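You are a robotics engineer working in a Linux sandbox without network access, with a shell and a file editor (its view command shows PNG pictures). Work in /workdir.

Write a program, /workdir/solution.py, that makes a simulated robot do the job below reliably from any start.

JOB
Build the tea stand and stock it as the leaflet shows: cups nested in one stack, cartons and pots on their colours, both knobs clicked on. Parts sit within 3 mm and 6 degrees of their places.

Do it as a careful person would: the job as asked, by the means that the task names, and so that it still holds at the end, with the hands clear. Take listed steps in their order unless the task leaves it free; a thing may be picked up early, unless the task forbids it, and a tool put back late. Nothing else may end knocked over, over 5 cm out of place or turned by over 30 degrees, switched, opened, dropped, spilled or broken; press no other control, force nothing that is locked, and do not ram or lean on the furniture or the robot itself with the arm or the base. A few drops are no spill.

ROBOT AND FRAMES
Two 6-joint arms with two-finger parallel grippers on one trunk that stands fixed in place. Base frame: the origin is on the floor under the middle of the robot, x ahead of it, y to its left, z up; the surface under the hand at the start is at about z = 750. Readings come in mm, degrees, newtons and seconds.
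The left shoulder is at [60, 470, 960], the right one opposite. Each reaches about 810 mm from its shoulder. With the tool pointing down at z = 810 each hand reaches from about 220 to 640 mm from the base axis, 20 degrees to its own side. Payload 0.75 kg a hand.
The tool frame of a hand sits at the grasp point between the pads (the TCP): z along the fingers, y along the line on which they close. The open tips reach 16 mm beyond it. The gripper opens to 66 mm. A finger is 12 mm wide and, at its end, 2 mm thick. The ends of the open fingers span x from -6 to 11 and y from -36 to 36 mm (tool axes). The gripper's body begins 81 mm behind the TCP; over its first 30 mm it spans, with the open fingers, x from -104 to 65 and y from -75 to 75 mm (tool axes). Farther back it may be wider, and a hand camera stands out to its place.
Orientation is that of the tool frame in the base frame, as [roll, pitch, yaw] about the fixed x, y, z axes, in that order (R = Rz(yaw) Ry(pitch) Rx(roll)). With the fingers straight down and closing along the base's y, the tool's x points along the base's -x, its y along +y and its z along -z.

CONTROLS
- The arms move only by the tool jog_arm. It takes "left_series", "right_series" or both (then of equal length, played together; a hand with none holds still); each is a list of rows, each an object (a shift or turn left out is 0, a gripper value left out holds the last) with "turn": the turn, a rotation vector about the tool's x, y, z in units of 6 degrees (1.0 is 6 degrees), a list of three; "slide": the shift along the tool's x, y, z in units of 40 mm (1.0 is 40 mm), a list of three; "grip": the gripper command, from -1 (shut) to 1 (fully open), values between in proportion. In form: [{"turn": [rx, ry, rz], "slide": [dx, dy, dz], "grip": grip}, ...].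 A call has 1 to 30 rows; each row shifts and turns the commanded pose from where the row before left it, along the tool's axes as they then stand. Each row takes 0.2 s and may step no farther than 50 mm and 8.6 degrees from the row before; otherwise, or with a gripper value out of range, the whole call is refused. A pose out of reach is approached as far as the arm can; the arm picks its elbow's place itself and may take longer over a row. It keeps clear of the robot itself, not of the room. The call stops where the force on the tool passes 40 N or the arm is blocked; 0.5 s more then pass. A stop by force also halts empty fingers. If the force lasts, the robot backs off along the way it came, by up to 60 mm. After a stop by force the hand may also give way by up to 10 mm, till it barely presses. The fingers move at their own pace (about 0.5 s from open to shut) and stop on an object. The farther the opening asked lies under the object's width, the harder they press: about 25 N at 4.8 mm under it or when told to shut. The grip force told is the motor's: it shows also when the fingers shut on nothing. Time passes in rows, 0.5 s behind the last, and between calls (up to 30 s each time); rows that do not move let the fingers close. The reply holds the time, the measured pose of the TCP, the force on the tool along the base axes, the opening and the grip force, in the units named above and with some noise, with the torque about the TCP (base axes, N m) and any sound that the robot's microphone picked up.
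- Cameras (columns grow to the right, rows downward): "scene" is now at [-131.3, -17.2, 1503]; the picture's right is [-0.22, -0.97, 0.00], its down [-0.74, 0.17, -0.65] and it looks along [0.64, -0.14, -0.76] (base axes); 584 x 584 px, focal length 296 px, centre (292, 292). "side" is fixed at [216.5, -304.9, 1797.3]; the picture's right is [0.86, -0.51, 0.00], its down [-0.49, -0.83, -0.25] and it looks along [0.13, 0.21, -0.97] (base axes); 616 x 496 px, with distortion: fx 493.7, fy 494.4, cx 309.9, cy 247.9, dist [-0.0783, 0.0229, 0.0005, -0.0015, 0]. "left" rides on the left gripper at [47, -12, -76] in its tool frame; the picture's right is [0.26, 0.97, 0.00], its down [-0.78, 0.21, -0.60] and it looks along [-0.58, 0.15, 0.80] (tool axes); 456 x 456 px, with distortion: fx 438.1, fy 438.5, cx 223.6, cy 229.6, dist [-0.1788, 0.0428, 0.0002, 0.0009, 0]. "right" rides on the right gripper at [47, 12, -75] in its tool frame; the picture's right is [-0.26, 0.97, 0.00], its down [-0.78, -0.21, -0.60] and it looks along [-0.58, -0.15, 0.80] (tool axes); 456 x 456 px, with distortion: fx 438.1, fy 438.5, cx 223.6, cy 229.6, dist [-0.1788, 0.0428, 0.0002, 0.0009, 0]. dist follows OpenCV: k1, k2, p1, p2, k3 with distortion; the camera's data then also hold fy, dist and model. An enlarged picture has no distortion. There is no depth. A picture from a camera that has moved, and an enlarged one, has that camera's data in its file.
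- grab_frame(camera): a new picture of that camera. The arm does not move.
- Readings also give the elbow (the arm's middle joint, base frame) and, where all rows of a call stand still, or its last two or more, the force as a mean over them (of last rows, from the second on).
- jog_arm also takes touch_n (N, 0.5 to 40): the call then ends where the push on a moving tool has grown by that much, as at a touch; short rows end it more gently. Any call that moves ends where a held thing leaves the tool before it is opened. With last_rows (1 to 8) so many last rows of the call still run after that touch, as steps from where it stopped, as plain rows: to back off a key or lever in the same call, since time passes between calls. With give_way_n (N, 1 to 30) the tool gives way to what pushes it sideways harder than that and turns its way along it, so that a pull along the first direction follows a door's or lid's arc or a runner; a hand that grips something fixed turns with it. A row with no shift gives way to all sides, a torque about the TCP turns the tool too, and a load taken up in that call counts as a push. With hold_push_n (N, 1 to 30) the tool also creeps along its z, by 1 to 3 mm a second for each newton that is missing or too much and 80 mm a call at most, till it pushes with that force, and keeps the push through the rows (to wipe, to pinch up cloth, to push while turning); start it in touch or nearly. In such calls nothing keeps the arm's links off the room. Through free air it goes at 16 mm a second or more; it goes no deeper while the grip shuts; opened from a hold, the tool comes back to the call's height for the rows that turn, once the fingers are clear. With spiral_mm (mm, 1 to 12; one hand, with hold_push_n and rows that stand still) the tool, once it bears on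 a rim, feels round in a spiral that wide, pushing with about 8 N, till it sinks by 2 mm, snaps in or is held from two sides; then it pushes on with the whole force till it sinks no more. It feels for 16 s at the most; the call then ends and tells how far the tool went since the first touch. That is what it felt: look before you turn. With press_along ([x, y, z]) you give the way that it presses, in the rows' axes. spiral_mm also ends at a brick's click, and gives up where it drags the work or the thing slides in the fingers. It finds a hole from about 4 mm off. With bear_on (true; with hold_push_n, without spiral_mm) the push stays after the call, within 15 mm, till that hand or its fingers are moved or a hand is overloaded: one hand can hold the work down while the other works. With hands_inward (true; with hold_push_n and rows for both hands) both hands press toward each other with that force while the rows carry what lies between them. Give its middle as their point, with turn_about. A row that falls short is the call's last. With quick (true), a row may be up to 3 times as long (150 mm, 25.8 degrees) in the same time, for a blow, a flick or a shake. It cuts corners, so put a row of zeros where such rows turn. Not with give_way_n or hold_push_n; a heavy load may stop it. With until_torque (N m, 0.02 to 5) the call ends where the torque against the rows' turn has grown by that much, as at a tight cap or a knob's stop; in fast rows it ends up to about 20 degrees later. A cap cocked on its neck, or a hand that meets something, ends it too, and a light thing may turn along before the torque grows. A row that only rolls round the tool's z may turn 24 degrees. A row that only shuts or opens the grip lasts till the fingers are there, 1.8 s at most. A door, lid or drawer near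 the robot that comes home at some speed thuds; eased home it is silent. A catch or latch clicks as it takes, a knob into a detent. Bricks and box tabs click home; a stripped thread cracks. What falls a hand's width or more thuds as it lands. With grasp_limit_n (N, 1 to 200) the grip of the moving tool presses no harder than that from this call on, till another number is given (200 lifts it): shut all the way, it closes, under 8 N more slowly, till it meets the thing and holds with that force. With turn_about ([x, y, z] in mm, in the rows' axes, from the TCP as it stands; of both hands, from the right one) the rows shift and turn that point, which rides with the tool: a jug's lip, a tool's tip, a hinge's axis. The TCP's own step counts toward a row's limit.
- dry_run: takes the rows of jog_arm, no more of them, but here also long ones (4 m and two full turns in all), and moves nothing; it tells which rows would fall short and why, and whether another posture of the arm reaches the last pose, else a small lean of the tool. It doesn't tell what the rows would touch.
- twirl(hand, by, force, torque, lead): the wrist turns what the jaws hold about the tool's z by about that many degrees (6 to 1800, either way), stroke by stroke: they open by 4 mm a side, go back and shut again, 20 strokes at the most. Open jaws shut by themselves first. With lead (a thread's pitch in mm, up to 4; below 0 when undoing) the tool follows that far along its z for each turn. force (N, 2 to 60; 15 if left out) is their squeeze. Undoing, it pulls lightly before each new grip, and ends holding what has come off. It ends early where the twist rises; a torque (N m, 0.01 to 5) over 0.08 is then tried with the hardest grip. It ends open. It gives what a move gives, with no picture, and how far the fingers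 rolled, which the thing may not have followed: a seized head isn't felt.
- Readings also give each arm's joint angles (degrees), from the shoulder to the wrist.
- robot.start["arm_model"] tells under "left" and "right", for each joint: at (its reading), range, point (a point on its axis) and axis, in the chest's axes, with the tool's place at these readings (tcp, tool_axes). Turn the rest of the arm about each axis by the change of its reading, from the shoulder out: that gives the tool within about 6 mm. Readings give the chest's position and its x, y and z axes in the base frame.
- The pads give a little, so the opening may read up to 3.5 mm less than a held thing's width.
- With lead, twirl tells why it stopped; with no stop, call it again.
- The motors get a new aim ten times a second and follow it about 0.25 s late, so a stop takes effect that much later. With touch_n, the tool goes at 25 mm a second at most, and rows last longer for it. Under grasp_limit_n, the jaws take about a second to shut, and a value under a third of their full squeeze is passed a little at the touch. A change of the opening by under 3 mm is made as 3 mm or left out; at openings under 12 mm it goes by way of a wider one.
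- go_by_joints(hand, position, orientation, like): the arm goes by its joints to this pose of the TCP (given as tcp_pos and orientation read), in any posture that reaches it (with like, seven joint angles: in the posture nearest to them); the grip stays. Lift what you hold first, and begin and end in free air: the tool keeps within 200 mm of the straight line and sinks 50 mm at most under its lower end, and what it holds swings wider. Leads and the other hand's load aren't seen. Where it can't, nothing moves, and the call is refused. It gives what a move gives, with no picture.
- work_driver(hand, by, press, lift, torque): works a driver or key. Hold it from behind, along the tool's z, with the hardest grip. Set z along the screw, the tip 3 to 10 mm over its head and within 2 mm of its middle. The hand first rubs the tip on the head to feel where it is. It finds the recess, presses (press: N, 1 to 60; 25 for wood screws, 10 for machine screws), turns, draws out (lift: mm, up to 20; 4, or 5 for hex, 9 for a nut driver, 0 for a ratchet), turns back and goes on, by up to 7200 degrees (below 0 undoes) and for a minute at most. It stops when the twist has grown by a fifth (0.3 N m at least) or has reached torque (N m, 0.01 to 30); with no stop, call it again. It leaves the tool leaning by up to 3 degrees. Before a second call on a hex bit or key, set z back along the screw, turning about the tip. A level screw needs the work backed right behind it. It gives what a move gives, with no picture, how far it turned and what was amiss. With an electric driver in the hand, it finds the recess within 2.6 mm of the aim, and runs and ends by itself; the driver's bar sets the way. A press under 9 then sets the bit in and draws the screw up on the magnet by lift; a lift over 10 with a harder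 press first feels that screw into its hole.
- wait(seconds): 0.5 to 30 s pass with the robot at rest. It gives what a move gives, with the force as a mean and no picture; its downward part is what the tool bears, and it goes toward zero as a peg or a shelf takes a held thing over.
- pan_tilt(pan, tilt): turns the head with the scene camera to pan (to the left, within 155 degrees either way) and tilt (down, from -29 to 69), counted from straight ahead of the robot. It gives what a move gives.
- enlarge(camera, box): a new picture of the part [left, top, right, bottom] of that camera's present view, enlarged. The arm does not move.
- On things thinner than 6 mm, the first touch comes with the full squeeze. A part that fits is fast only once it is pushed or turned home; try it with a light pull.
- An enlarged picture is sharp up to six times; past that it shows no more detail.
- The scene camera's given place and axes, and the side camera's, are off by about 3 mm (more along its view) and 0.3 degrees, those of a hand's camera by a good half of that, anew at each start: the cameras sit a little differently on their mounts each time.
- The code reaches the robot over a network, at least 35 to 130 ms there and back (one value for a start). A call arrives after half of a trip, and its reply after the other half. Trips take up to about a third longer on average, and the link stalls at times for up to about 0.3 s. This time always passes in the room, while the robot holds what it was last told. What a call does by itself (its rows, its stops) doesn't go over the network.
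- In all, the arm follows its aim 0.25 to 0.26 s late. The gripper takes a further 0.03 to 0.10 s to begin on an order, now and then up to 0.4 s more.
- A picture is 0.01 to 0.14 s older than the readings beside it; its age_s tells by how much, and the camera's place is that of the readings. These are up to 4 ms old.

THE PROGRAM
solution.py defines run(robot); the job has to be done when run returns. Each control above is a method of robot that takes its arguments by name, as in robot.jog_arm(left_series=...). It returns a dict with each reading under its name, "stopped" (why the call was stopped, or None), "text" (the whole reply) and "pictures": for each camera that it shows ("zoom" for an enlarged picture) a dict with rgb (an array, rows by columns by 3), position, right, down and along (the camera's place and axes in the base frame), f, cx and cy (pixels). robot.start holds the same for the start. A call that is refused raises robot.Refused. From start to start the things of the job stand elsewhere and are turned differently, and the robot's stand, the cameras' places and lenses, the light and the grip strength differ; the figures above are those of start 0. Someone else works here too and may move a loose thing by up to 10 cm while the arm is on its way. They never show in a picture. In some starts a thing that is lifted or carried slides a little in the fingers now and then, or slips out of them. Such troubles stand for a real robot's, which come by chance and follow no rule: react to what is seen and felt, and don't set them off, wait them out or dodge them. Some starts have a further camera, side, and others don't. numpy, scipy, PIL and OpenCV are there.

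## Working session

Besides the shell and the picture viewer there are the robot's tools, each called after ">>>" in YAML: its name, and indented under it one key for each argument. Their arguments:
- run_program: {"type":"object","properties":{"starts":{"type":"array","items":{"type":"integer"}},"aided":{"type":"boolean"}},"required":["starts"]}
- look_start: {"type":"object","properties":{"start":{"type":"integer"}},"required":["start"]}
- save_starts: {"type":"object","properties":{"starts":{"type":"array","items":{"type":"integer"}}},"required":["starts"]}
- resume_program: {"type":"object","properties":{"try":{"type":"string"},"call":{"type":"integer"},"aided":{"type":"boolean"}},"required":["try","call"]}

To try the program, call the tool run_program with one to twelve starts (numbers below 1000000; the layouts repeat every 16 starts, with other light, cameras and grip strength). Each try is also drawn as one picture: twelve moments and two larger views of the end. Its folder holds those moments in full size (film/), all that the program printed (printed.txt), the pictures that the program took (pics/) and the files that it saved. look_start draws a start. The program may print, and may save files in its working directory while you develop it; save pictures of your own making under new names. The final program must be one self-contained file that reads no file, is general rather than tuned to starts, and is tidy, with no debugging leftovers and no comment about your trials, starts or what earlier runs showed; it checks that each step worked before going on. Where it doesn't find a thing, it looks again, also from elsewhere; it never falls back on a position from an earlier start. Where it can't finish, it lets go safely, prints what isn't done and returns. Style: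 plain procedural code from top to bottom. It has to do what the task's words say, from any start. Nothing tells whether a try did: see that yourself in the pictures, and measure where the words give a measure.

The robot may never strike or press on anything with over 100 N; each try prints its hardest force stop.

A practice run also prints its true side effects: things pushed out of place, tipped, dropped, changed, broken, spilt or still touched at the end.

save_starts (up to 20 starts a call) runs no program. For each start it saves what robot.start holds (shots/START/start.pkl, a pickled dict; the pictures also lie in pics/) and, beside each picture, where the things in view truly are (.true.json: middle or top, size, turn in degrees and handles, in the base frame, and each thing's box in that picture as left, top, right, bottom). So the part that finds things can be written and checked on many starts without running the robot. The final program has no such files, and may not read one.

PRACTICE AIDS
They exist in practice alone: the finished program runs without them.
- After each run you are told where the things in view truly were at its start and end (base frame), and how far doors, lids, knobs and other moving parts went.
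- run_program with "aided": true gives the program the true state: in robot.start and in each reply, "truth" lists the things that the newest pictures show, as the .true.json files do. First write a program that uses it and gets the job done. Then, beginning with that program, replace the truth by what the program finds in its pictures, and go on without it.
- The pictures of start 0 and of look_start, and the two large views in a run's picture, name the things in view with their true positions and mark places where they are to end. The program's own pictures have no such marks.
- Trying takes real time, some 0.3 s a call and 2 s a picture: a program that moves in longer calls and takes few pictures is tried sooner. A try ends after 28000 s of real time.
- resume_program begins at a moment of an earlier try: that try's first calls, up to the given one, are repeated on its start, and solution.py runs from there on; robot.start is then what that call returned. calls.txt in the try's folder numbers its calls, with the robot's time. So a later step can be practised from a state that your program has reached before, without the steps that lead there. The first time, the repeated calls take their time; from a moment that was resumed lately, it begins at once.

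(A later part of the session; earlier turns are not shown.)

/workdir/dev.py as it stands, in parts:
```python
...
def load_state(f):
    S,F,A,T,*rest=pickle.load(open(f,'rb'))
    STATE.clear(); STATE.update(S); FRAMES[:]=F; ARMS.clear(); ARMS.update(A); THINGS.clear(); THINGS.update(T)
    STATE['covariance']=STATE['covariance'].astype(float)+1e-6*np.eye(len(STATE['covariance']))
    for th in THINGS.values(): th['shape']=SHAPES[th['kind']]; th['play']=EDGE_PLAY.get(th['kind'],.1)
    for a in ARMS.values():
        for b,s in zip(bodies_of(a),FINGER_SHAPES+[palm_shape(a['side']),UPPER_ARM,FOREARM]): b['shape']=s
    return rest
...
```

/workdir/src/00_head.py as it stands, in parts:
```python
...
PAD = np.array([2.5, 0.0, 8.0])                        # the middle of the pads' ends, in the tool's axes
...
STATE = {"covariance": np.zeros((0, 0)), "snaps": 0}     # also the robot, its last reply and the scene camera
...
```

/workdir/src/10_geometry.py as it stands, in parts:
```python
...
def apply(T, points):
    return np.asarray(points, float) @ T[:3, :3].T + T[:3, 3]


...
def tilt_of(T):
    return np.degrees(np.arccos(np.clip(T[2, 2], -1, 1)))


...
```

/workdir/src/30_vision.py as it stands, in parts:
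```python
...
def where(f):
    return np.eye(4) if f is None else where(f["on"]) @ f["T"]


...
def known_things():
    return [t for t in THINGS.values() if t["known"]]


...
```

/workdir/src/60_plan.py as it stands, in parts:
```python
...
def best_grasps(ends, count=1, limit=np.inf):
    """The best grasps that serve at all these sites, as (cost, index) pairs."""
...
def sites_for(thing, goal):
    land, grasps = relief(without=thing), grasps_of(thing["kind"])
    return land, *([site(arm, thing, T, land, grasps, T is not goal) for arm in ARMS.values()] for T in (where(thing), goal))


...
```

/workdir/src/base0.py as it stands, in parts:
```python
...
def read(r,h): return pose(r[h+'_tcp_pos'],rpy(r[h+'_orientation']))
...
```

>>> run_program:
  starts: [60,49,52,63,61,57,59,51,58,56,48,53]

```text
start 60: the program ran to its end; ended at 1902 s after 1950 calls; force stops 0; side effects: none; picture: runs/042_start60/film.png
truly, at the start (base frame, mm): stand base middle [533.0, -56.0, 768.0], turned 91.0 degrees; long wall middle [441.0, -40.0, 783.0], turned -90.0 degrees; long wall middle [388.0, -40.0, 783.0], turned -90.0 degrees; short divider middle [585.0, -245.0, 788.0], turned -90.0 degrees; short divider middle [585.0, -285.0, 788.0], turned -90.0 degrees; tall end panel middle [585.0, -325.0, 833.0], turned -90.0 degrees; tall end panel middle [585.0, -365.0, 833.0], turned -90.0 degrees; top rail middle [637.0, -40.0, 776.0], turned -90.0 degrees; small tea cup middle [383.0, 273.0, 786.0], turned 52.0 degrees; small tea cup middle [519.0, 282.0, 786.0], turned -166.0 degrees; small tea cup middle [618.0, 263.0, 786.0], turned -81.0 degrees; small tea cup middle [389.0, 174.0, 786.0], turned 5.0 degrees; small tea cup middle [481.0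, 162.0, 786.0], turned 16.0 degrees; tea carton middle [326.0, -68.0, 789.0], turned -5.0 degrees; tea carton middle [469.0, -301.0, 794.0], turned -118.0 degrees; tea carton middle [463.0, -245.0, 794.0], turned -90.0 degrees
truly, at the end (base frame, mm): stand base middle [533.0, -56.0, 768.0], turned 91.0 degrees; long wall middle [491.0, -56.0, 801.0], turned -89.0 degrees; long wall middle [575.0, -55.0, 801.0], turned -89.0 degrees; short divider middle [533.0, -11.0, 814.0], turned -89.0 degrees; short divider middle [534.0, -101.0, 814.0], turned -89.0 degrees; tall end panel middle [531.0, 79.0, 859.0], turned 91.0 degrees; tall end panel middle [535.0, -191.0, 859.0], turned -89.0 degrees; top rail middle [534.0, -56.0, 921.0], turned -89.0 degrees; small tea cup middle [536.0, -145.0, 830.0], turned -5.0 degrees; small tea cup middle [536.0, -145.0, 843.0], turned 121.0 degrees; small tea cup middle [536.0, -145.0, 859.0], turned -142.0 degrees; small tea cup middle [536.0, -145.0, 804.0], turned -59.0 degrees; small tea cup middle [536.0, -145.0, 817.0], turned -41.0 degrees; tea carton middle [535.0, -83.0, 812.0], turned 91.0 degrees; tea carton middle [533.0, -55.0, 812.0], turned 91.0 degrees; tea carton middle [534.0, -28.0, 812.0], turned 91.0 degrees
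In doubt: the cup 1 is not seen exactly in its place.

start 49: the program ran to its end; ended at 1181 s after 1208 calls; force stops 0; side effects: none; picture: runs/042_start49/film.png
truly, at the start (base frame, mm): stand base middle [566.0, -49.0, 768.0], turned -89.0 degrees; long wall middle [473.0, -50.0, 783.0], turned -89.0 degrees; long wall middle [420.0, -51.0, 783.0], turned -89.0 degrees; short divider middle [620.0, -253.0, 788.0], turned -89.0 degrees; short divider middle [620.0, -293.0, 788.0], turned -89.0 degrees; tall end panel middle [620.0, -333.0, 833.0], turned -89.0 degrees; tall end panel middle [621.0, -373.0, 833.0], turned -89.0 degrees; top rail middle [669.0, -48.0, 776.0], turned -89.0 degrees; small tea cup middle [432.0, 265.0, 786.0], turned -89.0 degrees; small tea cup middle [534.0, 293.0, 786.0], turned -93.0 degrees; small tea cup middle [653.0, 290.0, 786.0], turned 34.0 degrees; small tea cup middle [428.0, 172.0, 786.0], turned -89.0 degrees; small tea cup middle [523.0, 173.0, 786.0], turned -89.0 degrees; tea carton middle [513.0, -317.0, 794.0], turned -26.0 degrees; tea carton middle [499.0, -375.0, 794.0], turned -89.0 degrees; tea carton middle [498.0, -255.0, 794.0], turned -89.0 degrees
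truly, at the end (base frame, mm): stand base middle [567.0, -49.0, 768.0], turned -89.0 degrees; long wall middle [525.0, -50.0, 801.0], turned -89.0 degrees; long wall middle [609.0, -49.0, 801.0], turned -89.0 degrees; short divider middle [566.0, -4.0, 814.0], turned -89.0 degrees; short divider middle [567.0, -94.0, 814.0], turned -89.0 degrees; tall end panel middle [621.0, -333.0, 833.0], turned -89.0 degrees; tall end panel middle [621.0, -373.0, 833.0], turned -89.0 degrees; top rail middle [693.0, -542.0, 755.0], turned -149.0 degrees; small tea cup middle [567.0, 40.0, 834.0], turned 121.0 degrees; small tea cup middle [567.0, 40.0, 850.0], turned 148.0 degrees; small tea cup middle [567.0, 40.0, 804.0], turned 37.0 degrees; small tea cup middle [567.0, 40.0, 819.0], turned 42.0 degrees; small tea cup middle [523.0, 173.0, 786.0], turned -89.0 degrees; tea carton middle [567.0, -21.0, 812.0], turned 90.0 degrees; tea carton middle [568.0, -48.0, 812.0], turned 91.0 degrees; tea carton middle [568.0, -75.0, 812.0], turned 91.0 degrees
In doubt: the cup 3 is not seen exactly in its place.
In doubt: the cup 5 is not seen exactly in its place.
Not done: the place of the cup at [-90.   0.  71.] on the base is not filled.
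Not done: the place of the panel at [-135.    0.   26.] on the base is not filled.
Not done: the place of the panel at [135.   0.  26.] on the base is not filled.
Not done: the place of the rail at [  0.   0. 161.] on the base is not filled.
Not done: the place of the knob at [135.   0. 171.] on the base is not filled.
Not done: the place of the knob at [-135.    0.  171.] on the base is not filled.

start 52: the program ran to its end; ended at 1675 s after 1769 calls; force stops 0; side effects: none; picture: runs/042_start52/film.png
truly, at the start (base frame, mm): stand base middle [534.0, 10.0, 768.0], turned -90.0 degrees; long wall middle [441.0, 10.0, 783.0], turned -90.0 degrees; long wall middle [388.0, 10.0, 783.0], turned -90.0 degrees; short divider middle [585.0, -195.0, 788.0], turned -90.0 degrees; short divider middle [585.0, -235.0, 788.0], turned -90.0 degrees; tall end panel middle [585.0, -275.0, 833.0], turned -90.0 degrees; tall end panel middle [585.0, -315.0, 833.0], turned -90.0 degrees; top rail middle [637.0, 10.0, 776.0], turned -90.0 degrees; small tea cup middle [403.0, 325.0, 786.0], turned -90.0 degrees; small tea cup middle [503.0, 325.0, 786.0], turned -90.0 degrees; small tea cup middle [632.0, 348.0, 786.0], turned -171.0 degrees; small tea cup middle [412.0, 218.0, 786.0], turned 105.0 degrees; small tea cup middle [493.0, 232.0, 786.0], turned -90.0 degrees; tea carton middle [463.0, -255.0, 794.0], turned -90.0 degrees; tea carton middle [479.0, -322.0, 794.0], turned 141.0 degrees; tea carton middle [482.0, -192.0, 794.0], turned 135.0 degrees
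truly, at the end (base frame, mm): stand base middle [534.0, 10.0, 768.0], turned -90.0 degrees; long wall middle [492.0, 10.0, 801.0], turned -90.0 degrees; long wall middle [576.0, 10.0, 801.0], turned -90.0 degrees; short divider middle [534.0, 55.0, 814.0], turned 90.0 degrees; short divider middle [534.0, -35.0, 814.0], turned -90.0 degrees; tall end panel middle [534.0, 145.0, 860.0], turned 90.0 degrees; tall end panel middle [533.0, -125.0, 859.0], turned -90.0 degrees; top rail middle [533.0, 10.0, 921.0], turned -90.0 degrees; small tea cup middle [535.0, 99.0, 845.0], turned -20.0 degrees; small tea cup middle [535.0, 99.0, 804.0], turned -90.0 degrees; small tea cup middle [535.0, 99.0, 858.0], turned -146.0 degrees; small tea cup middle [535.0, 99.0, 818.0], turned 52.0 degrees; small tea cup middle [535.0, 99.0, 831.0], turned -38.0 degrees; tea carton middle [534.0, 37.0, 812.0], turned 90.0 degrees; tea carton middle [534.0, 10.0, 812.0], turned -91.0 degrees; tea carton middle [535.0, -17.0, 812.0], turned -91.0 degrees
In doubt: the cup 1 is not seen exactly in its place.

start 63: the program ran to its end; ended at 1989 s after 1874 calls; force stops 0; side effects: none; picture: runs/042_start63/film.png
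truly, at the start (base frame, mm): stand base middle [518.0, 15.0, 768.0], turned -92.0 degrees; long wall middle [425.0, 17.0, 783.0], turned -92.0 degrees; long wall middle [372.0, 19.0, 783.0], turned -92.0 degrees; short divider middle [564.0, -191.0, 788.0], turned -92.0 degrees; short divider middle [562.0, -231.0, 788.0], turned -92.0 degrees; tall end panel middle [561.0, -271.0, 833.0], turned -92.0 degrees; tall end panel middle [560.0, -311.0, 833.0], turned -92.0 degrees; top rail middle [621.0, 12.0, 776.0], turned -92.0 degrees; small tea cup middle [387.0, 349.0, 786.0], turned 97.0 degrees; small tea cup middle [496.0, 331.0, 786.0], turned -92.0 degrees; small tea cup middle [579.0, 331.0, 786.0], turned -81.0 degrees; small tea cup middle [401.0, 253.0, 786.0], turned 14.0 degrees; small tea cup middle [483.0, 238.0, 786.0], turned -92.0 degrees; tea carton middle [458.0, -243.0, 794.0], turned -91.0 degrees; tea carton middle [438.0, -308.0, 794.0], turned -92.0 degrees; tea carton middle [442.0, -188.0, 794.0], turned -92.0 degrees
truly, at the end (base frame, mm): stand base middle [515.0, 12.0, 768.0], turned -91.0 degrees; long wall middle [557.0, 11.0, 801.0], turned -91.0 degrees; long wall middle [473.0, 13.0, 801.0], turned -91.0 degrees; short divider middle [516.0, 57.0, 814.0], turned -91.0 degrees; short divider middle [514.0, -33.0, 814.0], turned -91.0 degrees; tall end panel middle [519.0, 147.0, 860.0], turned 89.0 degrees; tall end panel middle [512.0, -123.0, 860.0], turned -91.0 degrees; top rail middle [516.0, 11.0, 921.0], turned -91.0 degrees; small tea cup middle [517.0, 101.0, 861.0], turned 145.0 degrees; small tea cup middle [517.0, 101.0, 817.0], turned -80.0 degrees; small tea cup middle [517.0, 101.0, 804.0], turned -80.0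 degrees; small tea cup middle [517.0, 101.0, 832.0], turned -29.0 degrees; small tea cup middle [517.0, 101.0, 845.0], turned -47.0 degrees; tea carton middle [516.0, 40.0, 812.0], turned 89.0 degrees; tea carton middle [516.0, 13.0, 812.0], turned -91.0 degrees; tea carton middle [515.0, -14.0, 812.0], turned 88.0 degrees
In doubt: the near wall is not seen exactly in its place.
In doubt: the cup 4 is not seen exactly in its place.
In doubt: the cup 1 is not seen exactly in its place.
In doubt: the cup 5 is not seen exactly in its place.

start 61: the program ran to its end; ended at 1669 s after 1754 calls; force stops 0; side effects: none; picture: runs/042_start61/film.png
truly, at the start (base frame, mm): stand base middle [534.0, -32.0, 768.0], turned -90.0 degrees; long wall middle [441.0, -32.0, 783.0], turned -90.0 degrees; long wall middle [388.0, -32.0, 783.0], turned -90.0 degrees; short divider middle [585.0, -237.0, 788.0], turned -90.0 degrees; short divider middle [585.0, -277.0, 788.0], turned -90.0 degrees; tall end panel middle [585.0, -317.0, 833.0], turned -90.0 degrees; tall end panel middle [585.0, -357.0, 833.0], turned -90.0 degrees; top rail middle [637.0, -32.0, 776.0], turned -90.0 degrees; small tea cup middle [376.0, 274.0, 786.0], turned -123.0 degrees; small tea cup middle [503.0, 283.0, 786.0], turned -90.0 degrees; small tea cup middle [603.0, 283.0, 786.0], turned -90.0 degrees; small tea cup middle [398.0, 190.0, 786.0], turned -90.0 degrees; small tea cup middle [493.0, 190.0, 786.0], turned -90.0 degrees; tea carton middle [502.0, -302.0, 794.0], turned -180.0 degrees; tea carton middle [463.0, -357.0, 794.0], turned -90.0 degrees; tea carton middle [429.0, -249.0, 794.0], turned -167.0 degrees
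truly, at the end (base frame, mm): stand base middle [534.0, -32.0, 768.0], turned -90.0 degrees; long wall middle [492.0, -32.0, 801.0], turned -90.0 degrees; long wall middle [576.0, -32.0, 801.0], turned -90.0 degrees; short divider middle [534.0, 13.0, 814.0], turned -90.0 degrees; short divider middle [533.0, -77.0, 814.0], turned -90.0 degrees; tall end panel middle [534.0, 103.0, 860.0], turned 90.0 degrees; tall end panel middle [533.0, -167.0, 859.0], turned -90.0 degrees; top rail middle [534.0, -31.0, 921.0], turned -90.0 degrees; small tea cup middle [534.0, 57.0, 843.0], turned 10.0 degrees; small tea cup middle [534.0, 57.0, 817.0], turned -80.0 degrees; small tea cup middle [534.0, 57.0, 804.0], turned -98.0 degrees; small tea cup middle [534.0, 57.0, 830.0], turned 136.0 degrees; small tea cup middle [534.0, 57.0, 858.0], turned -168.0 degrees; tea carton middle [533.0, -5.0, 812.0], turned -90.0 degrees; tea carton middle [535.0, -32.0, 812.0], turned -90.0 degrees; tea carton middle [535.0, -59.0, 812.0], turned 90.0 degrees
In doubt: the far wall is not seen exactly in its place.

start 57: the program ran to its end; ended at 1885 s after 1920 calls; force stops 3, the hardest at 40 N; side effects: none; picture: runs/042_start57/film.png
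truly, at the start (base frame, mm): stand base middle [484.0, 37.0, 768.0], turned -90.0 degrees; long wall middle [391.0, 37.0, 783.0], turned -90.0 degrees; long wall middle [338.0, 37.0, 783.0], turned -90.0 degrees; short divider middle [535.0, -168.0, 788.0], turned -90.0 degrees; short divider middle [535.0, -208.0, 788.0], turned -90.0 degrees; tall end panel middle [535.0, -248.0, 833.0], turned -90.0 degrees; tall end panel middle [535.0, -288.0, 833.0], turned -90.0 degrees; top rail middle [587.0, 37.0, 776.0], turned -90.0 degrees; small tea cup middle [328.0, 368.0, 786.0], turned 17.0 degrees; small tea cup middle [453.0, 352.0, 786.0], turned -90.0 degrees; small tea cup middle [553.0, 352.0, 786.0], turned -90.0 degrees; small tea cup middle [348.0, 259.0, 786.0], turned -90.0 degrees; small tea cup middle [443.0, 259.0, 786.0], turned -90.0 degrees; tea carton middle [413.0, -228.0, 794.0], turned -90.0 degrees; tea carton middle [413.0, -288.0, 794.0], turned -90.0 degrees; tea carton middle [434.0, -173.0, 794.0], turned -72.0 degrees
truly, at the end (base frame, mm): stand base middle [483.0, 37.0, 768.0], turned -90.0 degrees; long wall middle [441.0, 37.0, 801.0], turned -90.0 degrees; long wall middle [525.0, 37.0, 801.0], turned -90.0 degrees; short divider middle [483.0, 82.0, 814.0], turned 90.0 degrees; short divider middle [483.0, -8.0, 814.0], turned -90.0 degrees; tall end panel middle [484.0, 171.0, 860.0], turned 90.0 degrees; tall end panel middle [483.0, -98.0, 859.0], turned -90.0 degrees; top rail middle [483.0, 37.0, 921.0], turned -90.0 degrees; small tea cup middle [482.0, 127.0, 859.0], turned -15.0 degrees; small tea cup middle [482.0, 127.0, 820.0], turned -141.0 degrees; small tea cup middle [482.0, 127.0, 804.0], turned -94.0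 degrees; small tea cup middle [482.0, 127.0, 846.0], turned -105.0 degrees; small tea cup middle [482.0, 127.0, 833.0], turned -105.0 degrees; tea carton middle [482.0, 64.0, 812.0], turned -90.0 degrees; tea carton middle [482.0, 38.0, 812.0], turned -90.0 degrees; tea carton middle [484.0, 10.0, 812.0], turned 90.0 degrees
In doubt: the far wall is not seen exactly in its place.
In doubt: the cup 3 is not seen exactly in its place.

start 59: the program ran to its end; ended at 1723 s after 1666 calls; force stops 0; side effects: none; picture: runs/042_start59/film.png
truly, at the start (base frame, mm): stand base middle [484.0, 60.0, 768.0], turned -90.0 degrees; long wall middle [391.0, 60.0, 783.0], turned -90.0 degrees; long wall middle [338.0, 60.0, 783.0], turned -90.0 degrees; short divider middle [535.0, -145.0, 788.0], turned -90.0 degrees; short divider middle [535.0, -185.0, 788.0], turned -90.0 degrees; tall end panel middle [535.0, -225.0, 833.0], turned -90.0 degrees; tall end panel middle [535.0, -265.0, 833.0], turned -90.0 degrees; top rail middle [587.0, 60.0, 776.0], turned -90.0 degrees; small tea cup middle [353.0, 375.0, 786.0], turned -90.0 degrees; small tea cup middle [445.0, 401.0, 786.0], turned -87.0 degrees; small tea cup middle [565.0, 354.0, 786.0], turned 74.0 degrees; small tea cup middle [348.0, 282.0, 786.0], turned -90.0 degrees; small tea cup middle [443.0, 282.0, 786.0], turned -90.0 degrees; tea carton middle [413.0, -205.0, 794.0], turned -90.0 degrees; tea carton middle [413.0, -265.0, 794.0], turned -90.0 degrees; tea carton middle [413.0, -145.0, 794.0], turned -90.0 degrees
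truly, at the end (base frame, mm): stand base middle [485.0, 60.0, 768.0], turned -90.0 degrees; long wall middle [442.0, 61.0, 801.0], turned -90.0 degrees; long wall middle [526.0, 61.0, 801.0], turned -90.0 degrees; short divider middle [484.0, 106.0, 814.0], turned 90.0 degrees; short divider middle [484.0, 16.0, 814.0], turned -90.0 degrees; tall end panel middle [484.0, 196.0, 860.0], turned 90.0 degrees; tall end panel middle [484.0, -74.0, 860.0], turned -90.0 degrees; top rail middle [484.0, 62.0, 921.0], turned 90.0 degrees; small tea cup middle [486.0, 151.0, 846.0], turned -143.0 degrees; small tea cup middle [486.0, 151.0, 832.0], turned -143.0 degrees; small tea cup middle [486.0, 151.0, 804.0], turned 87.0 degrees; small tea cup middle [486.0, 151.0, 861.0], turned -77.0 degrees; small tea cup middle [486.0, 151.0, 819.0], turned -125.0 degrees; tea carton middle [484.0, 88.0, 812.0], turned -90.0 degrees; tea carton middle [485.0, 61.0, 812.0], turned -90.0 degrees; tea carton middle [484.0, 33.0, 812.0], turned -89.0 degrees
In doubt: the cup 2 is not seen exactly in its place.
In doubt: the cup 5 is not seen exactly in its place.
In doubt: the cup 4 is not seen exactly in its place.
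In doubt: the cup 1 is not seen exactly in its place.

start 51: the program ran to its end; ended at 1562 s after 1659 calls; force stops 0; side effects: none; picture: runs/042_start51/film.png
truly, at the start (base frame, mm): stand base middle [471.0, 13.0, 768.0], turned -89.0 degrees; long wall middle [378.0, 13.0, 783.0], turned -89.0 degrees; long wall middle [325.0, 12.0, 783.0], turned -89.0 degrees; short divider middle [524.0, -191.0, 788.0], turned -89.0 degrees; short divider middle [524.0, -231.0, 788.0], turned -89.0 degrees; tall end panel middle [524.0, -271.0, 833.0], turned -89.0 degrees; tall end panel middle [525.0, -311.0, 833.0], turned -89.0 degrees; top rail middle [574.0, 14.0, 776.0], turned -89.0 degrees; small tea cup middle [337.0, 327.0, 786.0], turned -89.0 degrees; small tea cup middle [437.0, 328.0, 786.0], turned -89.0 degrees; small tea cup middle [539.0, 340.0, 786.0], turned 78.0 degrees; small tea cup middle [333.0, 234.0, 786.0], turned -89.0 degrees; small tea cup middle [428.0, 235.0, 786.0], turned -89.0 degrees; tea carton middle [420.0, -241.0, 794.0], turned 98.0 degrees; tea carton middle [417.0, -323.0, 794.0], turned 116.0 degrees; tea carton middle [402.0, -192.0, 794.0], turned -89.0 degrees
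truly, at the end (base frame, mm): stand base middle [470.0, 14.0, 768.0], turned -89.0 degrees; long wall middle [428.0, 13.0, 801.0], turned -89.0 degrees; long wall middle [512.0, 14.0, 801.0], turned -89.0 degrees; short divider middle [469.0, 59.0, 814.0], turned -89.0 degrees; short divider middle [470.0, -31.0, 814.0], turned -89.0 degrees; tall end panel middle [468.0, 149.0, 860.0], turned 91.0 degrees; tall end panel middle [471.0, -121.0, 859.0], turned -89.0 degrees; top rail middle [469.0, 14.0, 921.0], turned 91.0 degrees; small tea cup middle [468.0, 104.0, 843.0], turned -91.0 degrees; small tea cup middle [468.0, 104.0, 817.0], turned -127.0 degrees; small tea cup middle [468.0, 104.0, 804.0], turned 71.0 degrees; small tea cup middle [468.0, 104.0, 857.0], turned -74.0 degrees; small tea cup middle [468.0, 104.0, 830.0], turned -109.0 degrees; tea carton middle [471.0, 41.0, 812.0], turned -90.0 degrees; tea carton middle [470.0, 14.0, 812.0], turned -91.0 degrees; tea carton middle [470.0, -13.0, 812.0], turned 90.0 degrees

start 58: the program ran to its end; ended at 1650 s after 1692 calls; force stops 0; side effects: none; picture: runs/042_start58/film.png
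truly, at the start (base frame, mm): stand base middle [534.0, -90.0, 768.0], turned -90.0 degrees; long wall middle [441.0, -90.0, 783.0], turned -90.0 degrees; long wall middle [388.0, -90.0, 783.0], turned -90.0 degrees; short divider middle [585.0, -295.0, 788.0], turned -90.0 degrees; short divider middle [585.0, -335.0, 788.0], turned -90.0 degrees; tall end panel middle [585.0, -375.0, 833.0], turned -90.0 degrees; tall end panel middle [585.0, -415.0, 833.0], turned -90.0 degrees; top rail middle [637.0, -90.0, 776.0], turned -90.0 degrees; small tea cup middle [371.0, 228.0, 786.0], turned -56.0 degrees; small tea cup middle [503.0, 225.0, 786.0], turned -90.0 degrees; small tea cup middle [602.0, 193.0, 786.0], turned -73.0 degrees; small tea cup middle [398.0, 132.0, 786.0], turned -90.0 degrees; small tea cup middle [493.0, 132.0, 786.0], turned -90.0 degrees; tea carton middle [450.0, -380.0, 794.0], turned 90.0 degrees; tea carton middle [387.0, -416.0, 794.0], turned 9.0 degrees; tea carton middle [463.0, -295.0, 794.0], turned -90.0 degrees
truly, at the end (base frame, mm): stand base middle [534.0, -90.0, 768.0], turned -90.0 degrees; long wall middle [576.0, -90.0, 801.0], turned -90.0 degrees; long wall middle [492.0, -90.0, 801.0], turned -90.0 degrees; short divider middle [534.0, -45.0, 814.0], turned -90.0 degrees; short divider middle [534.0, -135.0, 814.0], turned -90.0 degrees; tall end panel middle [534.0, 46.0, 860.0], turned -90.0 degrees; tall end panel middle [534.0, -224.0, 860.0], turned -90.0 degrees; top rail middle [534.0, -89.0, 921.0], turned -90.0 degrees; small tea cup middle [535.0, 0.0, 820.0], turned 166.0 degrees; small tea cup middle [535.0, 0.0, 846.0], turned 166.0 degrees; small tea cup middle [535.0, 0.0, 804.0], turned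 -75.0 degrees; small tea cup middle [535.0, 0.0, 833.0], turned 166.0 degrees; small tea cup middle [535.0, 0.0, 859.0], turned -32.0 degrees; tea carton middle [533.0, -63.0, 812.0], turned 90.0 degrees; tea carton middle [534.0, -89.0, 812.0], turned -90.0 degrees; tea carton middle [533.0, -117.0, 812.0], turned 90.0 degrees
In doubt: the cup 3 is not seen exactly in its place.
In doubt: the cup 5 is not seen exactly in its place.

start 56: the program ran to its end; ended at 1709 s after 1690 calls; force stops 0; side effects: none; picture: runs/042_start56/film.png
truly, at the start (base frame, mm): stand base middle [463.0, 42.0, 768.0], turned -90.0 degrees; long wall middle [370.0, 42.0, 783.0], turned -90.0 degrees; long wall middle [317.0, 42.0, 783.0], turned -90.0 degrees; short divider middle [513.0, -164.0, 788.0], turned -90.0 degrees; short divider middle [513.0, -204.0, 788.0], turned -90.0 degrees; tall end panel middle [513.0, -244.0, 833.0], turned -90.0 degrees; tall end panel middle [513.0, -284.0, 833.0], turned -90.0 degrees; top rail middle [566.0, 41.0, 776.0], turned -90.0 degrees; small tea cup middle [356.0, 384.0, 786.0], turned -61.0 degrees; small tea cup middle [453.0, 343.0, 786.0], turned 81.0 degrees; small tea cup middle [552.0, 335.0, 786.0], turned -87.0 degrees; small tea cup middle [328.0, 264.0, 786.0], turned -90.0 degrees; small tea cup middle [423.0, 264.0, 786.0], turned -90.0 degrees; tea carton middle [391.0, -223.0, 794.0], turned -90.0 degrees; tea carton middle [388.0, -305.0, 794.0], turned -108.0 degrees; tea carton middle [363.0, -153.0, 794.0], turned -167.0 degrees
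truly, at the end (base frame, mm): stand base middle [463.0, 42.0, 768.0], turned -90.0 degrees; long wall middle [421.0, 42.0, 801.0], turned -90.0 degrees; long wall middle [505.0, 42.0, 801.0], turned -90.0 degrees; short divider middle [463.0, 87.0, 814.0], turned 90.0 degrees; short divider middle [463.0, -3.0, 814.0], turned -90.0 degrees; tall end panel middle [464.0, 177.0, 859.0], turned 90.0 degrees; tall end panel middle [462.0, -93.0, 859.0], turned -90.0 degrees; top rail middle [463.0, 42.0, 921.0], turned -91.0 degrees; small tea cup middle [463.0, 131.0, 843.0], turned -106.0 degrees; small tea cup middle [463.0, 131.0, 817.0], turned 38.0 degrees; small tea cup middle [464.0, 131.0, 804.0], turned -88.0 degrees; small tea cup middle [464.0, 131.0, 858.0], turned -122.0 degrees; small tea cup middle [463.0, 131.0, 830.0], turned -106.0 degrees; tea carton middle [463.0, 70.0, 812.0], turned -90.0 degrees; tea carton middle [464.0, 43.0, 812.0], turned -90.0 degrees; tea carton middle [464.0, 16.0, 812.0], turned 90.0 degrees
Not done: the place of the knob at [-135.    0.  171.] on the base is not filled.

start 48: the program ran to its end; ended at 1649 s after 1634 calls; force stops 0; side effects: none; picture: runs/042_start48/film.png
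truly, at the start (base frame, mm): stand base middle [467.0, -141.0, 768.0], turned -91.0 degrees; long wall middle [374.0, -139.0, 783.0], turned -91.0 degrees; long wall middle [321.0, -139.0, 783.0], turned -91.0 degrees; short divider middle [515.0, -347.0, 788.0], turned -91.0 degrees; short divider middle [514.0, -387.0, 788.0], turned -91.0 degrees; tall end panel middle [514.0, -427.0, 833.0], turned -91.0 degrees; tall end panel middle [513.0, -467.0, 833.0], turned -91.0 degrees; top rail middle [570.0, -142.0, 776.0], turned -91.0 degrees; small tea cup middle [321.0, 199.0, 786.0], turned -145.0 degrees; small tea cup middle [441.0, 175.0, 786.0], turned -91.0 degrees; small tea cup middle [548.0, 196.0, 786.0], turned 22.0 degrees; small tea cup middle [355.0, 57.0, 786.0], turned 1.0 degrees; small tea cup middle [429.0, 82.0, 786.0], turned -91.0 degrees; tea carton middle [392.0, -405.0, 794.0], turned -91.0 degrees; tea carton middle [391.0, -465.0, 794.0], turned -91.0 degrees; tea carton middle [410.0, -345.0, 794.0], turned 149.0 degrees
truly, at the end (base frame, mm): stand base middle [465.0, -142.0, 768.0], turned -91.0 degrees; long wall middle [423.0, -141.0, 801.0], turned -91.0 degrees; long wall middle [507.0, -142.0, 801.0], turned -91.0 degrees; short divider middle [465.0, -97.0, 814.0], turned 89.0 degrees; short divider middle [464.0, -187.0, 814.0], turned -91.0 degrees; tall end panel middle [466.0, -7.0, 860.0], turned -91.0 degrees; tall end panel middle [463.0, -276.0, 860.0], turned -91.0 degrees; top rail middle [464.0, -141.0, 921.0], turned 89.0 degrees; small tea cup middle [467.0, -53.0, 859.0], turned 82.0 degrees; small tea cup middle [467.0, -53.0, 846.0], turned -62.0 degrees; small tea cup middle [467.0, -53.0, 804.0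], turned 20.0 degrees; small tea cup middle [467.0, -53.0, 817.0], turned -34.0 degrees; small tea cup middle [467.0, -53.0, 830.0], turned -124.0 degrees; tea carton middle [466.0, -115.0, 812.0], turned 89.0 degrees; tea carton middle [465.0, -142.0, 812.0], turned -90.0 degrees; tea carton middle [464.0, -169.0, 812.0], turned -90.0 degrees

start 53: the program ran to its end; ended at 1667 s after 1657 calls; force stops 0; side effects: none; picture: runs/042_start53/film.png
truly, at the start (base frame, mm): stand base middle [516.0, -138.0, 768.0], turned -91.0 degrees; long wall middle [423.0, -135.0, 783.0], turned -91.0 degrees; long wall middle [370.0, -134.0, 783.0], turned -91.0 degrees; short divider middle [562.0, -344.0, 788.0], turned -91.0 degrees; short divider middle [561.0, -384.0, 788.0], turned -91.0 degrees; tall end panel middle [560.0, -424.0, 833.0], turned -91.0 degrees; tall end panel middle [559.0, -464.0, 833.0], turned -91.0 degrees; top rail middle [619.0, -140.0, 776.0], turned -91.0 degrees; small tea cup middle [412.0, 204.0, 786.0], turned 165.0 degrees; small tea cup middle [493.0, 178.0, 786.0], turned -91.0 degrees; small tea cup middle [607.0, 189.0, 786.0], turned 53.0 degrees; small tea cup middle [363.0, 84.0, 786.0], turned 170.0 degrees; small tea cup middle [470.0, 79.0, 786.0], turned 51.0 degrees; tea carton middle [438.0, -401.0, 794.0], turned -91.0 degrees; tea carton middle [437.0, -461.0, 794.0], turned -91.0 degrees; tea carton middle [440.0, -341.0, 794.0], turned -91.0 degrees
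truly, at the end (base frame, mm): stand base middle [516.0, -138.0, 768.0], turned -92.0 degrees; long wall middle [474.0, -137.0, 801.0], turned -92.0 degrees; long wall middle [558.0, -139.0, 801.0], turned -92.0 degrees; short divider middle [517.0, -93.0, 814.0], turned -91.0 degrees; short divider middle [515.0, -183.0, 814.0], turned -91.0 degrees; tall end panel middle [520.0, -3.0, 860.0], turned -91.0 degrees; tall end panel middle [512.0, -273.0, 859.0], turned -91.0 degrees; top rail middle [516.0, -139.0, 921.0], turned -92.0 degrees; small tea cup middle [519.0, -48.0, 830.0], turned -108.0 degrees; small tea cup middle [519.0, -48.0, 861.0], turned -178.0 degrees; small tea cup middle [519.0, -48.0, 845.0], turned 69.0 degrees; small tea cup middle [519.0, -48.0, 804.0], turned 126.0 degrees; small tea cup middle [519.0, -48.0, 817.0], turned 18.0 degrees; tea carton middle [516.0, -110.0, 812.0], turned 88.0 degrees; tea carton middle [515.0, -137.0, 812.0], turned -92.0 degrees; tea carton middle [515.0, -165.0, 812.0], turned 89.0 degrees
In doubt: the cup 3 is not seen exactly in its place.
```

```bash
cd /workdir; . tmp/fn.sh; for s in 60 49 52 63 61 57 59 51 58 56 48 53; do echo -n "$s: "; grep -E 'FILL' runs/042_start$s/log.txt | awk '{n=substr($1,2)+0; printf "%s:%d%s ", substr($6,1,3), n-p, ($7=="True"?"":"!"); p=n}'; echo; done; grep -c 'CARRY False' runs/042_start*/log.txt | tr '\n' ' '
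```

```text
60: wal:160 wal:62 div:81 div:90 yel:78 red:77 gre:72 bla:64 whi:132 cup:75 cup:122 cup:121 cup:119 cup:118 pan:160 pan:95 rai:72 kno:145 kno:99 
49: wal:168 wal:64 div:155 div:83 gre:125 red:126 yel:76 whi:74 bla:73 cup:69 cup:58 cup:64 cup:64 cup:1! 
52: wal:161 wal:64 div:144 div:87 gre:132 red:81 yel:75 whi:72 bla:74 cup:63 cup:61 cup:57 cup:66 cup:62 pan:162 pan:97 rai:65 kno:148 kno:90 
63: wal:174 wal:67 div:151 div:83 gre:123 red:73 yel:79 whi:74 bla:69 cup:68 cup:59 cup:64 cup:62 cup:61 pan:171 pan:90 rai:65 kno:142 kno:190 
61: wal:166 wal:64 div:82 div:82 gre:130 red:74 yel:71 whi:74 bla:73 cup:68 cup:62 cup:63 cup:62 cup:63 pan:165 pan:103 rai:71 kno:182 kno:91 
57: wal:190 wal:62 div:148 div:84 gre:83 red:71 yel:78 whi:72 bla:78 cup:69 cup:60 cup:60 cup:66 cup:61 pan:158 pan:99 rai:312 kno:74 kno:87 
59: wal:157 wal:66 div:151 div:83 gre:76 red:73 yel:79 whi:75 bla:73 cup:63 cup:59 cup:61 cup:62 cup:66 pan:158 pan:94 rai:72 kno:95 kno:95 
51: wal:166 wal:63 div:156 div:92 gre:74 red:78 yel:74 whi:70 bla:75 cup:65 cup:62 cup:62 cup:64 cup:58 pan:154 pan:97 rai:64 kno:95 kno:82 
58: wal:162 wal:66 div:77 div:85 gre:94 red:99 yel:73 whi:72 bla:74 cup:67 cup:61 cup:60 cup:63 cup:105 pan:85 pan:91 rai:58 kno:149 kno:143 
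56: wal:163 wal:64 div:197 div:91 gre:75 red:73 yel:96 whi:70 bla:77 cup:70 cup:68 cup:65 cup:57 cup:104 pan:153 pan:93 rai:66 kno:98 kno:1! 
48: wal:166 wal:64 div:85 div:80 gre:129 red:72 yel:76 whi:70 bla:74 cup:73 cup:66 cup:60 cup:65 cup:62 pan:81 pan:91 rai:67 kno:151 kno:94 
53: wal:157 wal:69 div:78 div:81 gre:71 red:99 yel:78 whi:75 bla:73 cup:72 cup:60 cup:69 cup:107 cup:63 pan:97 pan:94 rai:67 kno:141 kno:98 
runs/042_start48/log.txt:0 runs/042_start49/log.txt:0 runs/042_start51/log.txt:0 runs/042_start52/log.txt:0 runs/042_start53/log.txt:1 runs/042_start56/log.txt:1 runs/042_start57/log.txt:3 runs/042_start58/log.txt:3 runs/042_start59/log.txt:0 runs/042_start60/log.txt:0 runs/042_start61/log.txt:1 runs/042_start63/log.txt:1 
```

```bash
cd /workdir; . tmp/fn.sh; grep -E 'FILL|PLAN|CARRY|PICK|SEAT|SEARCH|MOVED|TRAVEL' runs/042_start49/log.txt | tail -32 | cut -c1-170; echo; grep -E 'FILL|PLAN|CARRY|PICK|SEAT|SEARCH|MOVED|TRAVEL|SOUND|TAMP|AFTER' runs/042_start56/log.txt | tail -32 | cut -c1-170
```

```text
[901 t877 c177] PICK black pot True 32.3
[937 t908 c183] SEAT True
[944 t915 c185] CARRY True
[944 t915 c185] FILL 8 black True
[945 t918 c185] PLAN cup cup 4 left cost 0.3 at [ 0. 29. 58.] w2 along [ 0.34 -0.2  -0.92]
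[975 t946 c189] PICK cup 4 True 1.6
[1007 t972 c194] SEAT True
[1013 t977 c196] CARRY True
[1013 t977 c196] FILL 9 cup True
[1014 t980 c197] PLAN cup cup 1 left cost 1.2 at [ 0. 29. 58.] w2 along [-0.39  0.09 -0.92]
[1041 t1001 c199] PICK cup 1 True 2.2
[1065 t1024 c204] SEAT True
[1071 t1030 c206] CARRY True
[1071 t1030 c206] FILL 10 cup True
[1072 t1033 c206] PLAN cup cup 3 left cost 2.5 at [  0. -29.  58.] w2 along [-0.39  0.33 -0.86]
[1101 t1058 c208] PICK cup 3 True 2.2
[1129 t1086 c213] SEAT True
[1135 t1091 c215] CARRY True
[1135 t1091 c215] FILL 11 cup True
[1136 t1095 c216] PLAN cup cup 5 left cost 3.6 at [  0. -29.  58.] w2 along [-0.04  0.51 -0.86]
[1165 t1118 c218] PICK cup 5 True 2.2
[1193 t1145 c223] SEAT True
[1199 t1152 c225] CARRY True
[1199 t1152 c225] FILL 12 cup True
[1200 t1155 c227] PLAN cup None
[1200 t1155 c230] PLAN cup None
[1200 t1155 c232] PLAN cup None
[1200 t1155 c234] PLAN cup None
[1200 t1155 c237] PLAN cup None
[1200 t1155 c239] PLAN cup None
[1200 t1155 c241] PLAN cup None
[1200 t1155 c241] FILL 13 cup False

[1423 t1432 c266]   AFTER True [ 0.24  0.07 -0.24  0.07  0.16  0.05]
[1423 t1432 c266] CARRY True
[1423 t1432 c266] FILL 14 panel True
[1424 t1436 c267] PLAN panel second panel right cost 0.1 at [  0.   0. 118.] w6 along [ 0.26 -0.01 -0.97]
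[1455 t1467 c269] PICK second panel True 4.9
[1510 t1514 c278] SEAT True
[1516 t1519 c279]   AFTER True [-0.58 -0.58 -0.3  -0.16  0.05 -0.23]
[1516 t1519 c279] CARRY True
[1516 t1519 c279] FILL 15 panel True
[1517 t1522 c280] PLAN rail rail left cost 2.5 at [20.  0. 11.] w24 along [-0.26 -0.   -0.97]
[1545 t1552 c283] PICK rail True 23.0
[1576 t1581 c290] SEAT True
[1582 t1587 c292]   AFTER True [ 0.53  0.64  0.2   0.22  0.04 -0.15]
[1582 t1587 c292] CARRY True
[1582 t1587 c292] FILL 16 rail True
[1583 t1591 c293] PLAN knob knob 1 left cost 1.8 at [ 0.  0. 13.] w20 along [-0.18 -0.68 -0.71]
[1613 t1626 c299] PICK knob 1 True 18.9
[1648 t1657 c304] SEAT True
[1655 t1664 c305]   AFTER True [ 0.27 -0.42  1.64  0.06  0.11  0.  ]
[1655 t1664 c305]   TAMP knob 1 [ 0.27 -0.42  1.64  0.06  0.11  0.  ]
[1674 t1680 c307] SOUND ['heard: snap'] []
[1680 t1684 c308]   AFTER True [-0.01 -0.03  0.38 -0.14 -0.15  0.  ]
[1680 t1684 c308] CARRY True
[1680 t1684 c308] FILL 17 knob True
[1681 t1687 c309] PLAN knob None
[1681 t1687 c311] PLAN knob None
[1681 t1687 c312] PLAN knob None
[1681 t1687 c313] PLAN knob None
[1681 t1687 c314] PLAN knob None
[1681 t1687 c316] PLAN knob None
[1681 t1687 c317] PLAN knob None
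[1681 t1687 c317] FILL 18 knob False
```

```bash
cd /workdir; export OMP_NUM_THREADS=1 OPENBLAS_NUM_THREADS=1; cat dev.py; ls runs/042_start49 | grep cp_ | tr '\n' ' '; grep -E 'SEARCH|MOVED' runs/042_start56/log.txt runs/042_start49/log.txt
```

```text
import glob,pickle,time,sys,os
for _f in sorted(glob.glob('/workdir/src/[0-9]*.py')):
    exec(compile(open(_f).read(),_f,'exec'))
from PIL import Image
np.set_printoptions(precision=2,suppress=True,linewidth=170)
def draw(view,groups,s=1.5,gain=None):
    im=view['rgb'].astype(float); gain=gain or 230/np.percentile(im,98)
    im=cv2.resize((255*np.clip(im*gain/255,0,1)**.85).astype(np.uint8),None,fx=s,fy=s,interpolation=cv2.INTER_CUBIC)
    for g in groups:
        if g['view'] is view:
            for p,ok in zip(g['pixels'],g.get('good',np.ones(len(g['pixels']),bool))):
                cv2.circle(im,tuple(np.round((p*s-.5)*16).astype(int).tolist()),18,(0,255,0) if ok else (255,0,255),-1,cv2.LINE_AA,4)
    return im
def sheet(ims,f,cols=3):
    h=max(i.shape[0] for i in ims);w=max(i.shape[1] for i in ims)
    W=np.zeros((h*((len(ims)+cols-1)//cols),w*cols,3),np.uint8)
    for k,i in enumerate(ims): W[k//cols*h:k//cols*h+i.shape[0],k%cols*w:k%cols*w+i.shape[1]]=i
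    Image.fromarray(W).save(f)
def edge_report(G,shp,minn=6,thr=0.12):
    "per-edge triangulated offsets in the shape's frame"
    acc={}
    for g in G:
        if g['thing']['shape'] is not shp: continue
        _,J=locate(g,[g['thing']]); Jn=np.einsum('ni,nij->nj',g['across'],J)[:,:3]
        for j,p,e,m,ok in zip(Jn,g['points'],g['edges'],g['miss'],g['good']):
            acc.setdefault(e if e<500 else (500,int(p[2]//12)),[]).append((j,p,m,ok))
    for e,l in sorted(acc.items(),key=lambda a:str(a[0])):
        if len(l)<minn: continue
        J=np.array([a[0] for a in l]);p=np.array([a[1] for a in l]);m=np.array([a[2] for a in l]);ok=np.mean([a[3] for a in l])
        if isinstance(e,tuple):
            r=unit(p*[1,1,0]); print('  sil z',e[1]*12+6,len(l),'dr',np.median(m/(J*r).sum(1)).round(2)); continue
        allp=shp['points'][shp['edges']==e]; t=shp['tangents'][shp['edges']==e]; c=allp.mean(0)
        ring=abs(t.mean(0)).max()<.5
        A=np.c_[(J*unit((p-c)*[1,1,0])).sum(1),J[:,2],J[:,0],J[:,1]] if ring else J
        x=np.zeros(A.shape[1])
        for _ in range(8):
            w=1/(1+((m-A@x)/.6)**2)**2; H=(A.T*w)@A+np.eye(len(x))*(np.array([1,1,8,8]) if ring else 1.5); x=np.linalg.solve(H,A.T@(w*m))
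        if abs(x).max()>thr: print('  ring' if ring else '  line',c.round(1),norm(allp[0]-c).round(1) if ring else t[0].round(1),len(l),round(ok,2),x)
def plot(series,f,w=1300,h=150):
    "series: list of (title, x, [y...])"
    ims=[]
    for title,x,ys in series:
        im=np.full((h,w,3),255,np.uint8); x=np.array(x,float); lo=min(np.min(y) for y in ys); hi=max(np.max(y) for y in ys)+1e-9
        for y,c in zip(ys,[(0,0,0),(220,0,0),(0,140,0),(0,0,220),(200,120,0),(160,0,160)]):
            p=np.c_[10+(x-x.min())/(np.ptp(x)+1e-9)*(w-20),h-6-(np.array(y)-lo)/(hi-lo)*(h-24)]
            cv2.polylines(im,[np.round(p*16).astype(np.int32)],False,c,1,cv2.LINE_AA,4)
        cv2.putText(im,'%s  y %.2f..%.2f  x %.0f..%.0f'%(title,lo,hi,x.min(),x.max()),(4,13),0,.45,(0,0,0),1,cv2.LINE_AA); im[-1]=128; ims.append(im)
    Image.fromarray(np.vstack(ims)).save(f)
def load_state(f):
    S,F,A,T,*rest=pickle.load(open(f,'rb'))
    STATE.clear(); STATE.update(S); FRAMES[:]=F; ARMS.clear(); ARMS.update(A); THINGS.clear(); THINGS.update(T)
    STATE['covariance']=STATE['covariance'].astype(float)+1e-6*np.eye(len(STATE['covariance']))
    for th in THINGS.values(): th['shape']=SHAPES[th['kind']]; th['play']=EDGE_PLAY.get(th['kind'],.1)
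    for a in ARMS.values():
        for b,s in zip(bodies_of(a),FINGER_SHAPES+[palm_shape(a['side']),UPPER_ARM,FOREARM]): b['shape']=s
    return rest
def load_look(run,k):
    "state before look k of a run, and its views"
    import json
    d='/workdir/runs/%s/'%run
    calls,cams=load_state(d+'s%03d.pkl'%k)
    nums=[int(l.split()[0]) for l in open(d+'calls.txt') if l.split() and l.split()[-1] in('enlarge','grab_frame')]
    files=sorted([f for f in glob.glob(d+'pics/*.png') if not os.path.basename(f).startswith('000_')],key=lambda f:int(os.path.basename(f).split('_')[0]))
    fs=[f for n,f in zip(nums,files) if n<=calls][-len(cams):]
    views=[]
    for c,f in zip(cams,fs):
        j=json.load(open(f[:-4]+'.json'))
        views.append(dict(j,rgb=np.array(Image.open(f).convert('RGB')),frame=STATE['scene'] if c=='scene' else ARMS[c]['camera'],camera=c,robot=[b for a in ARMS.values() for b in bodies_of(a)]))
    return views
cp_00.pkl cp_01.pkl cp_02.pkl cp_03.pkl cp_04.pkl cp_05.pkl cp_06.pkl cp_07.pkl cp_08.pkl cp_09.pkl cp_10.pkl cp_11.pkl cp_12.pkl cp_13.pkl cp_14.pkl runs/042_start56/log.txt:[51 t84 c24] SEARCH missing []
runs/042_start56/log.txt:[1212 t1221 c229] SEARCH missing []
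runs/042_start49/log.txt:[54 t83 c22] SEARCH missing []
```

View /workdir/runs/042_start56/film.png

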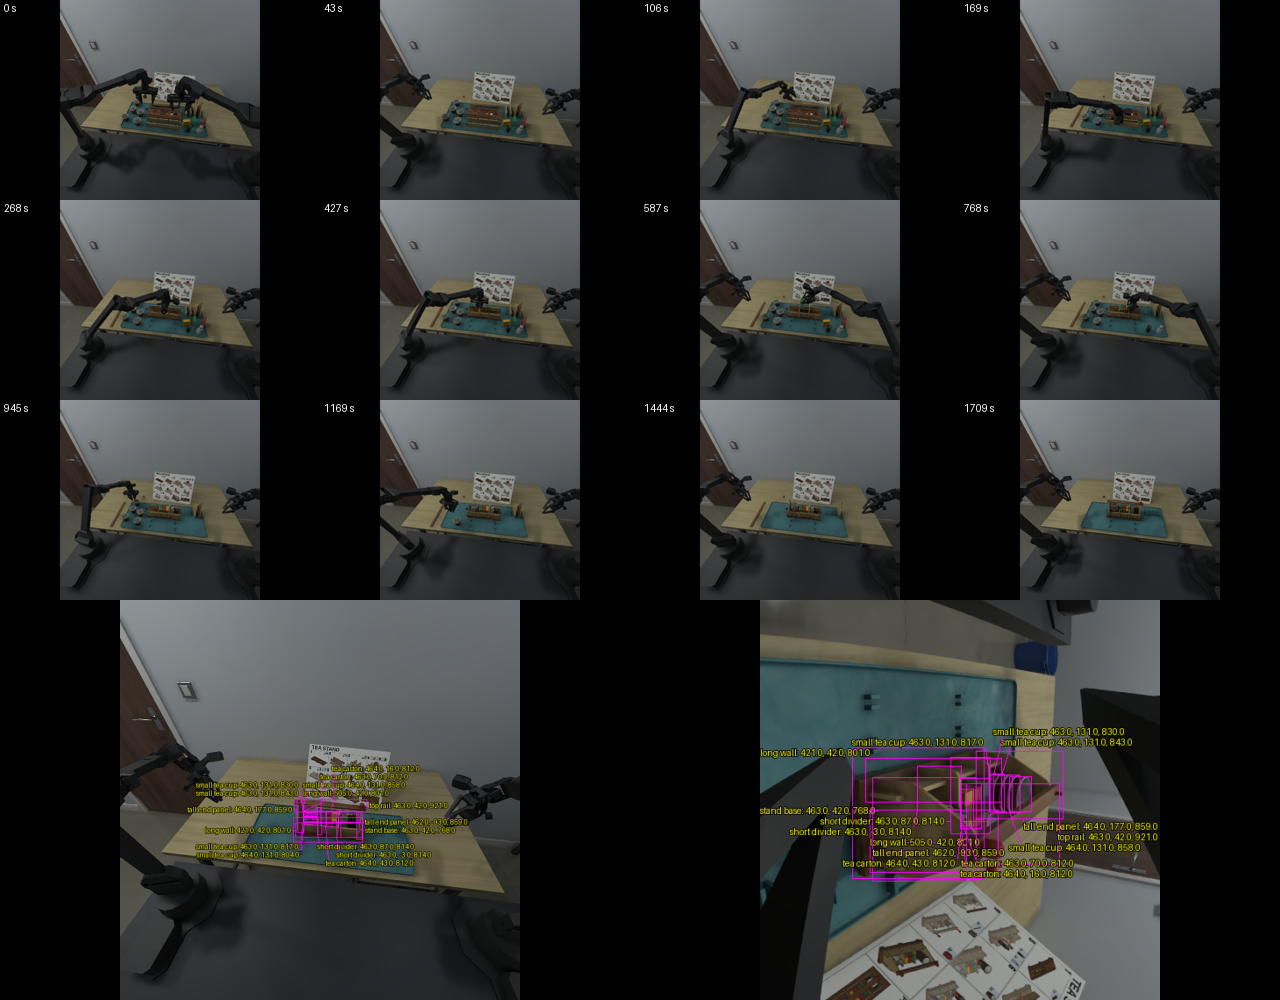

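```bash
cd /workdir; export OMP_NUM_THREADS=1 OPENBLAS_NUM_THREADS=1; cat > tmp/t1.py <<'EOF'
exec(open('/workdir/dev.py').read())
for run,tag,k in (('042_start56','18',18),('042_start49','13',13)):
    load_state('runs/%s/cp_%s.pkl'%(run,tag))
    place=STATE['places'][k]
    for t in known_things():
        if t['kind']==place['kind'] and not t['done']:
            print(run,t['name'],t['T'][:3,3],where(t)[:3,3],tilt_of(where(t)))
            land,S,Tg=sites_for(t,where(place))
            for nm,E in (('src',S),('tgt',Tg)):
                for e in E:
                    b=best_grasps([e],5)
                    print(' ',nm,e['arm']['name'],'finite',np.isfinite(e['bounds']).sum(),[(round(c,1),apply(e['grasps'][i]['T'],PAD).round().tolist(),round(np.degrees(np.arccos(-e['grasps'][i]['T'][2,2])))) for c,i in b])
    print('place',where(place)[:3,3])
    for t in known_things():
        if t['kind'] in('cup','knob'): print('  ',t['name'],t['done'],where(t)[:3,3])
EOF
python tmp/t1.py
```

```text
042_start56 knob 2 [-263.12  229.34   -5.45] [696.64 297.67 749.25] 0.6221093467139318
  src left finite 161 []
  src right finite 0 []
  tgt left finite 619 [(np.float64(0.5), [0.0, 0.0, 13.0], 0), (np.float64(0.5), [0.0, 0.0, 13.0], 7), (np.float64(0.5), [0.0, 0.0, 13.0], 8), (np.float64(0.6), [0.0, 0.0, 13.0], 15), (np.float64(0.6), [0.0, 0.0, 13.0], 15)]
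  tgt right finite 10 [(np.float64(2.9), [0.0, 0.0, 13.0], 68), (np.float64(3.2), [0.0, 0.0, 13.0], 68), (np.float64(3.4), [0.0, 0.0, 15.0], 68), (np.float64(3.6), [0.0, 0.0, 15.0], 68), (np.float64(4.9), [0.0, 0.0, 13.0], 60)]
place [465.45 172.42 925.87]
   cup 1 True [464.47 127.38 826.1 ]
   cup 2 True [464.68 126.34 798.83]
   cup 3 True [464.38 125.38 786.34]
   cup 4 True [464.69 126.05 773.22]
   cup 5 True [464.73 126.65 811.45]
   knob 1 True [462.15 -97.79 926.48]
   knob 2 False [696.64 297.67 749.25]
042_start49 cup 2 [-221.63  -41.4     0.26] [522.45 176.33 755.57] 0.38039915718967104
  src left finite 501 [(np.float64(0.0), [0.0, -29.0, 58.0], 7), (np.float64(0.0), [0.0, 29.0, 58.0], 7), (np.float64(0.0), [0.0, -29.0, 58.0], 10), (np.float64(0.0), [0.0, 29.0, 58.0], 10), (np.float64(0.0), [0.0, 29.0, 59.0], 10)]
  src right finite 0 []
  tgt left finite 147 [(np.float64(8.9), [0.0, 29.0, 58.0], 68), (np.float64(11.0), [0.0, -29.0, 58.0], 68)]
  tgt right finite 52 [(np.float64(11.7), [0.0, 29.0, 58.0], 68)]
place [565.91  45.23 826.33]
   cup 1 True [566.77  44.3  788.65]
   cup 2 False [522.45 176.33 755.57]
   cup 3 True [566.38  44.24 803.74]
   cup 4 True [566.26  44.56 773.26]
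   cup 5 True [566.42  44.45 818.75]
   knob 1 False [607.91 161.94 755.46]
   knob 2 False [668.39 146.92 755.46]
```

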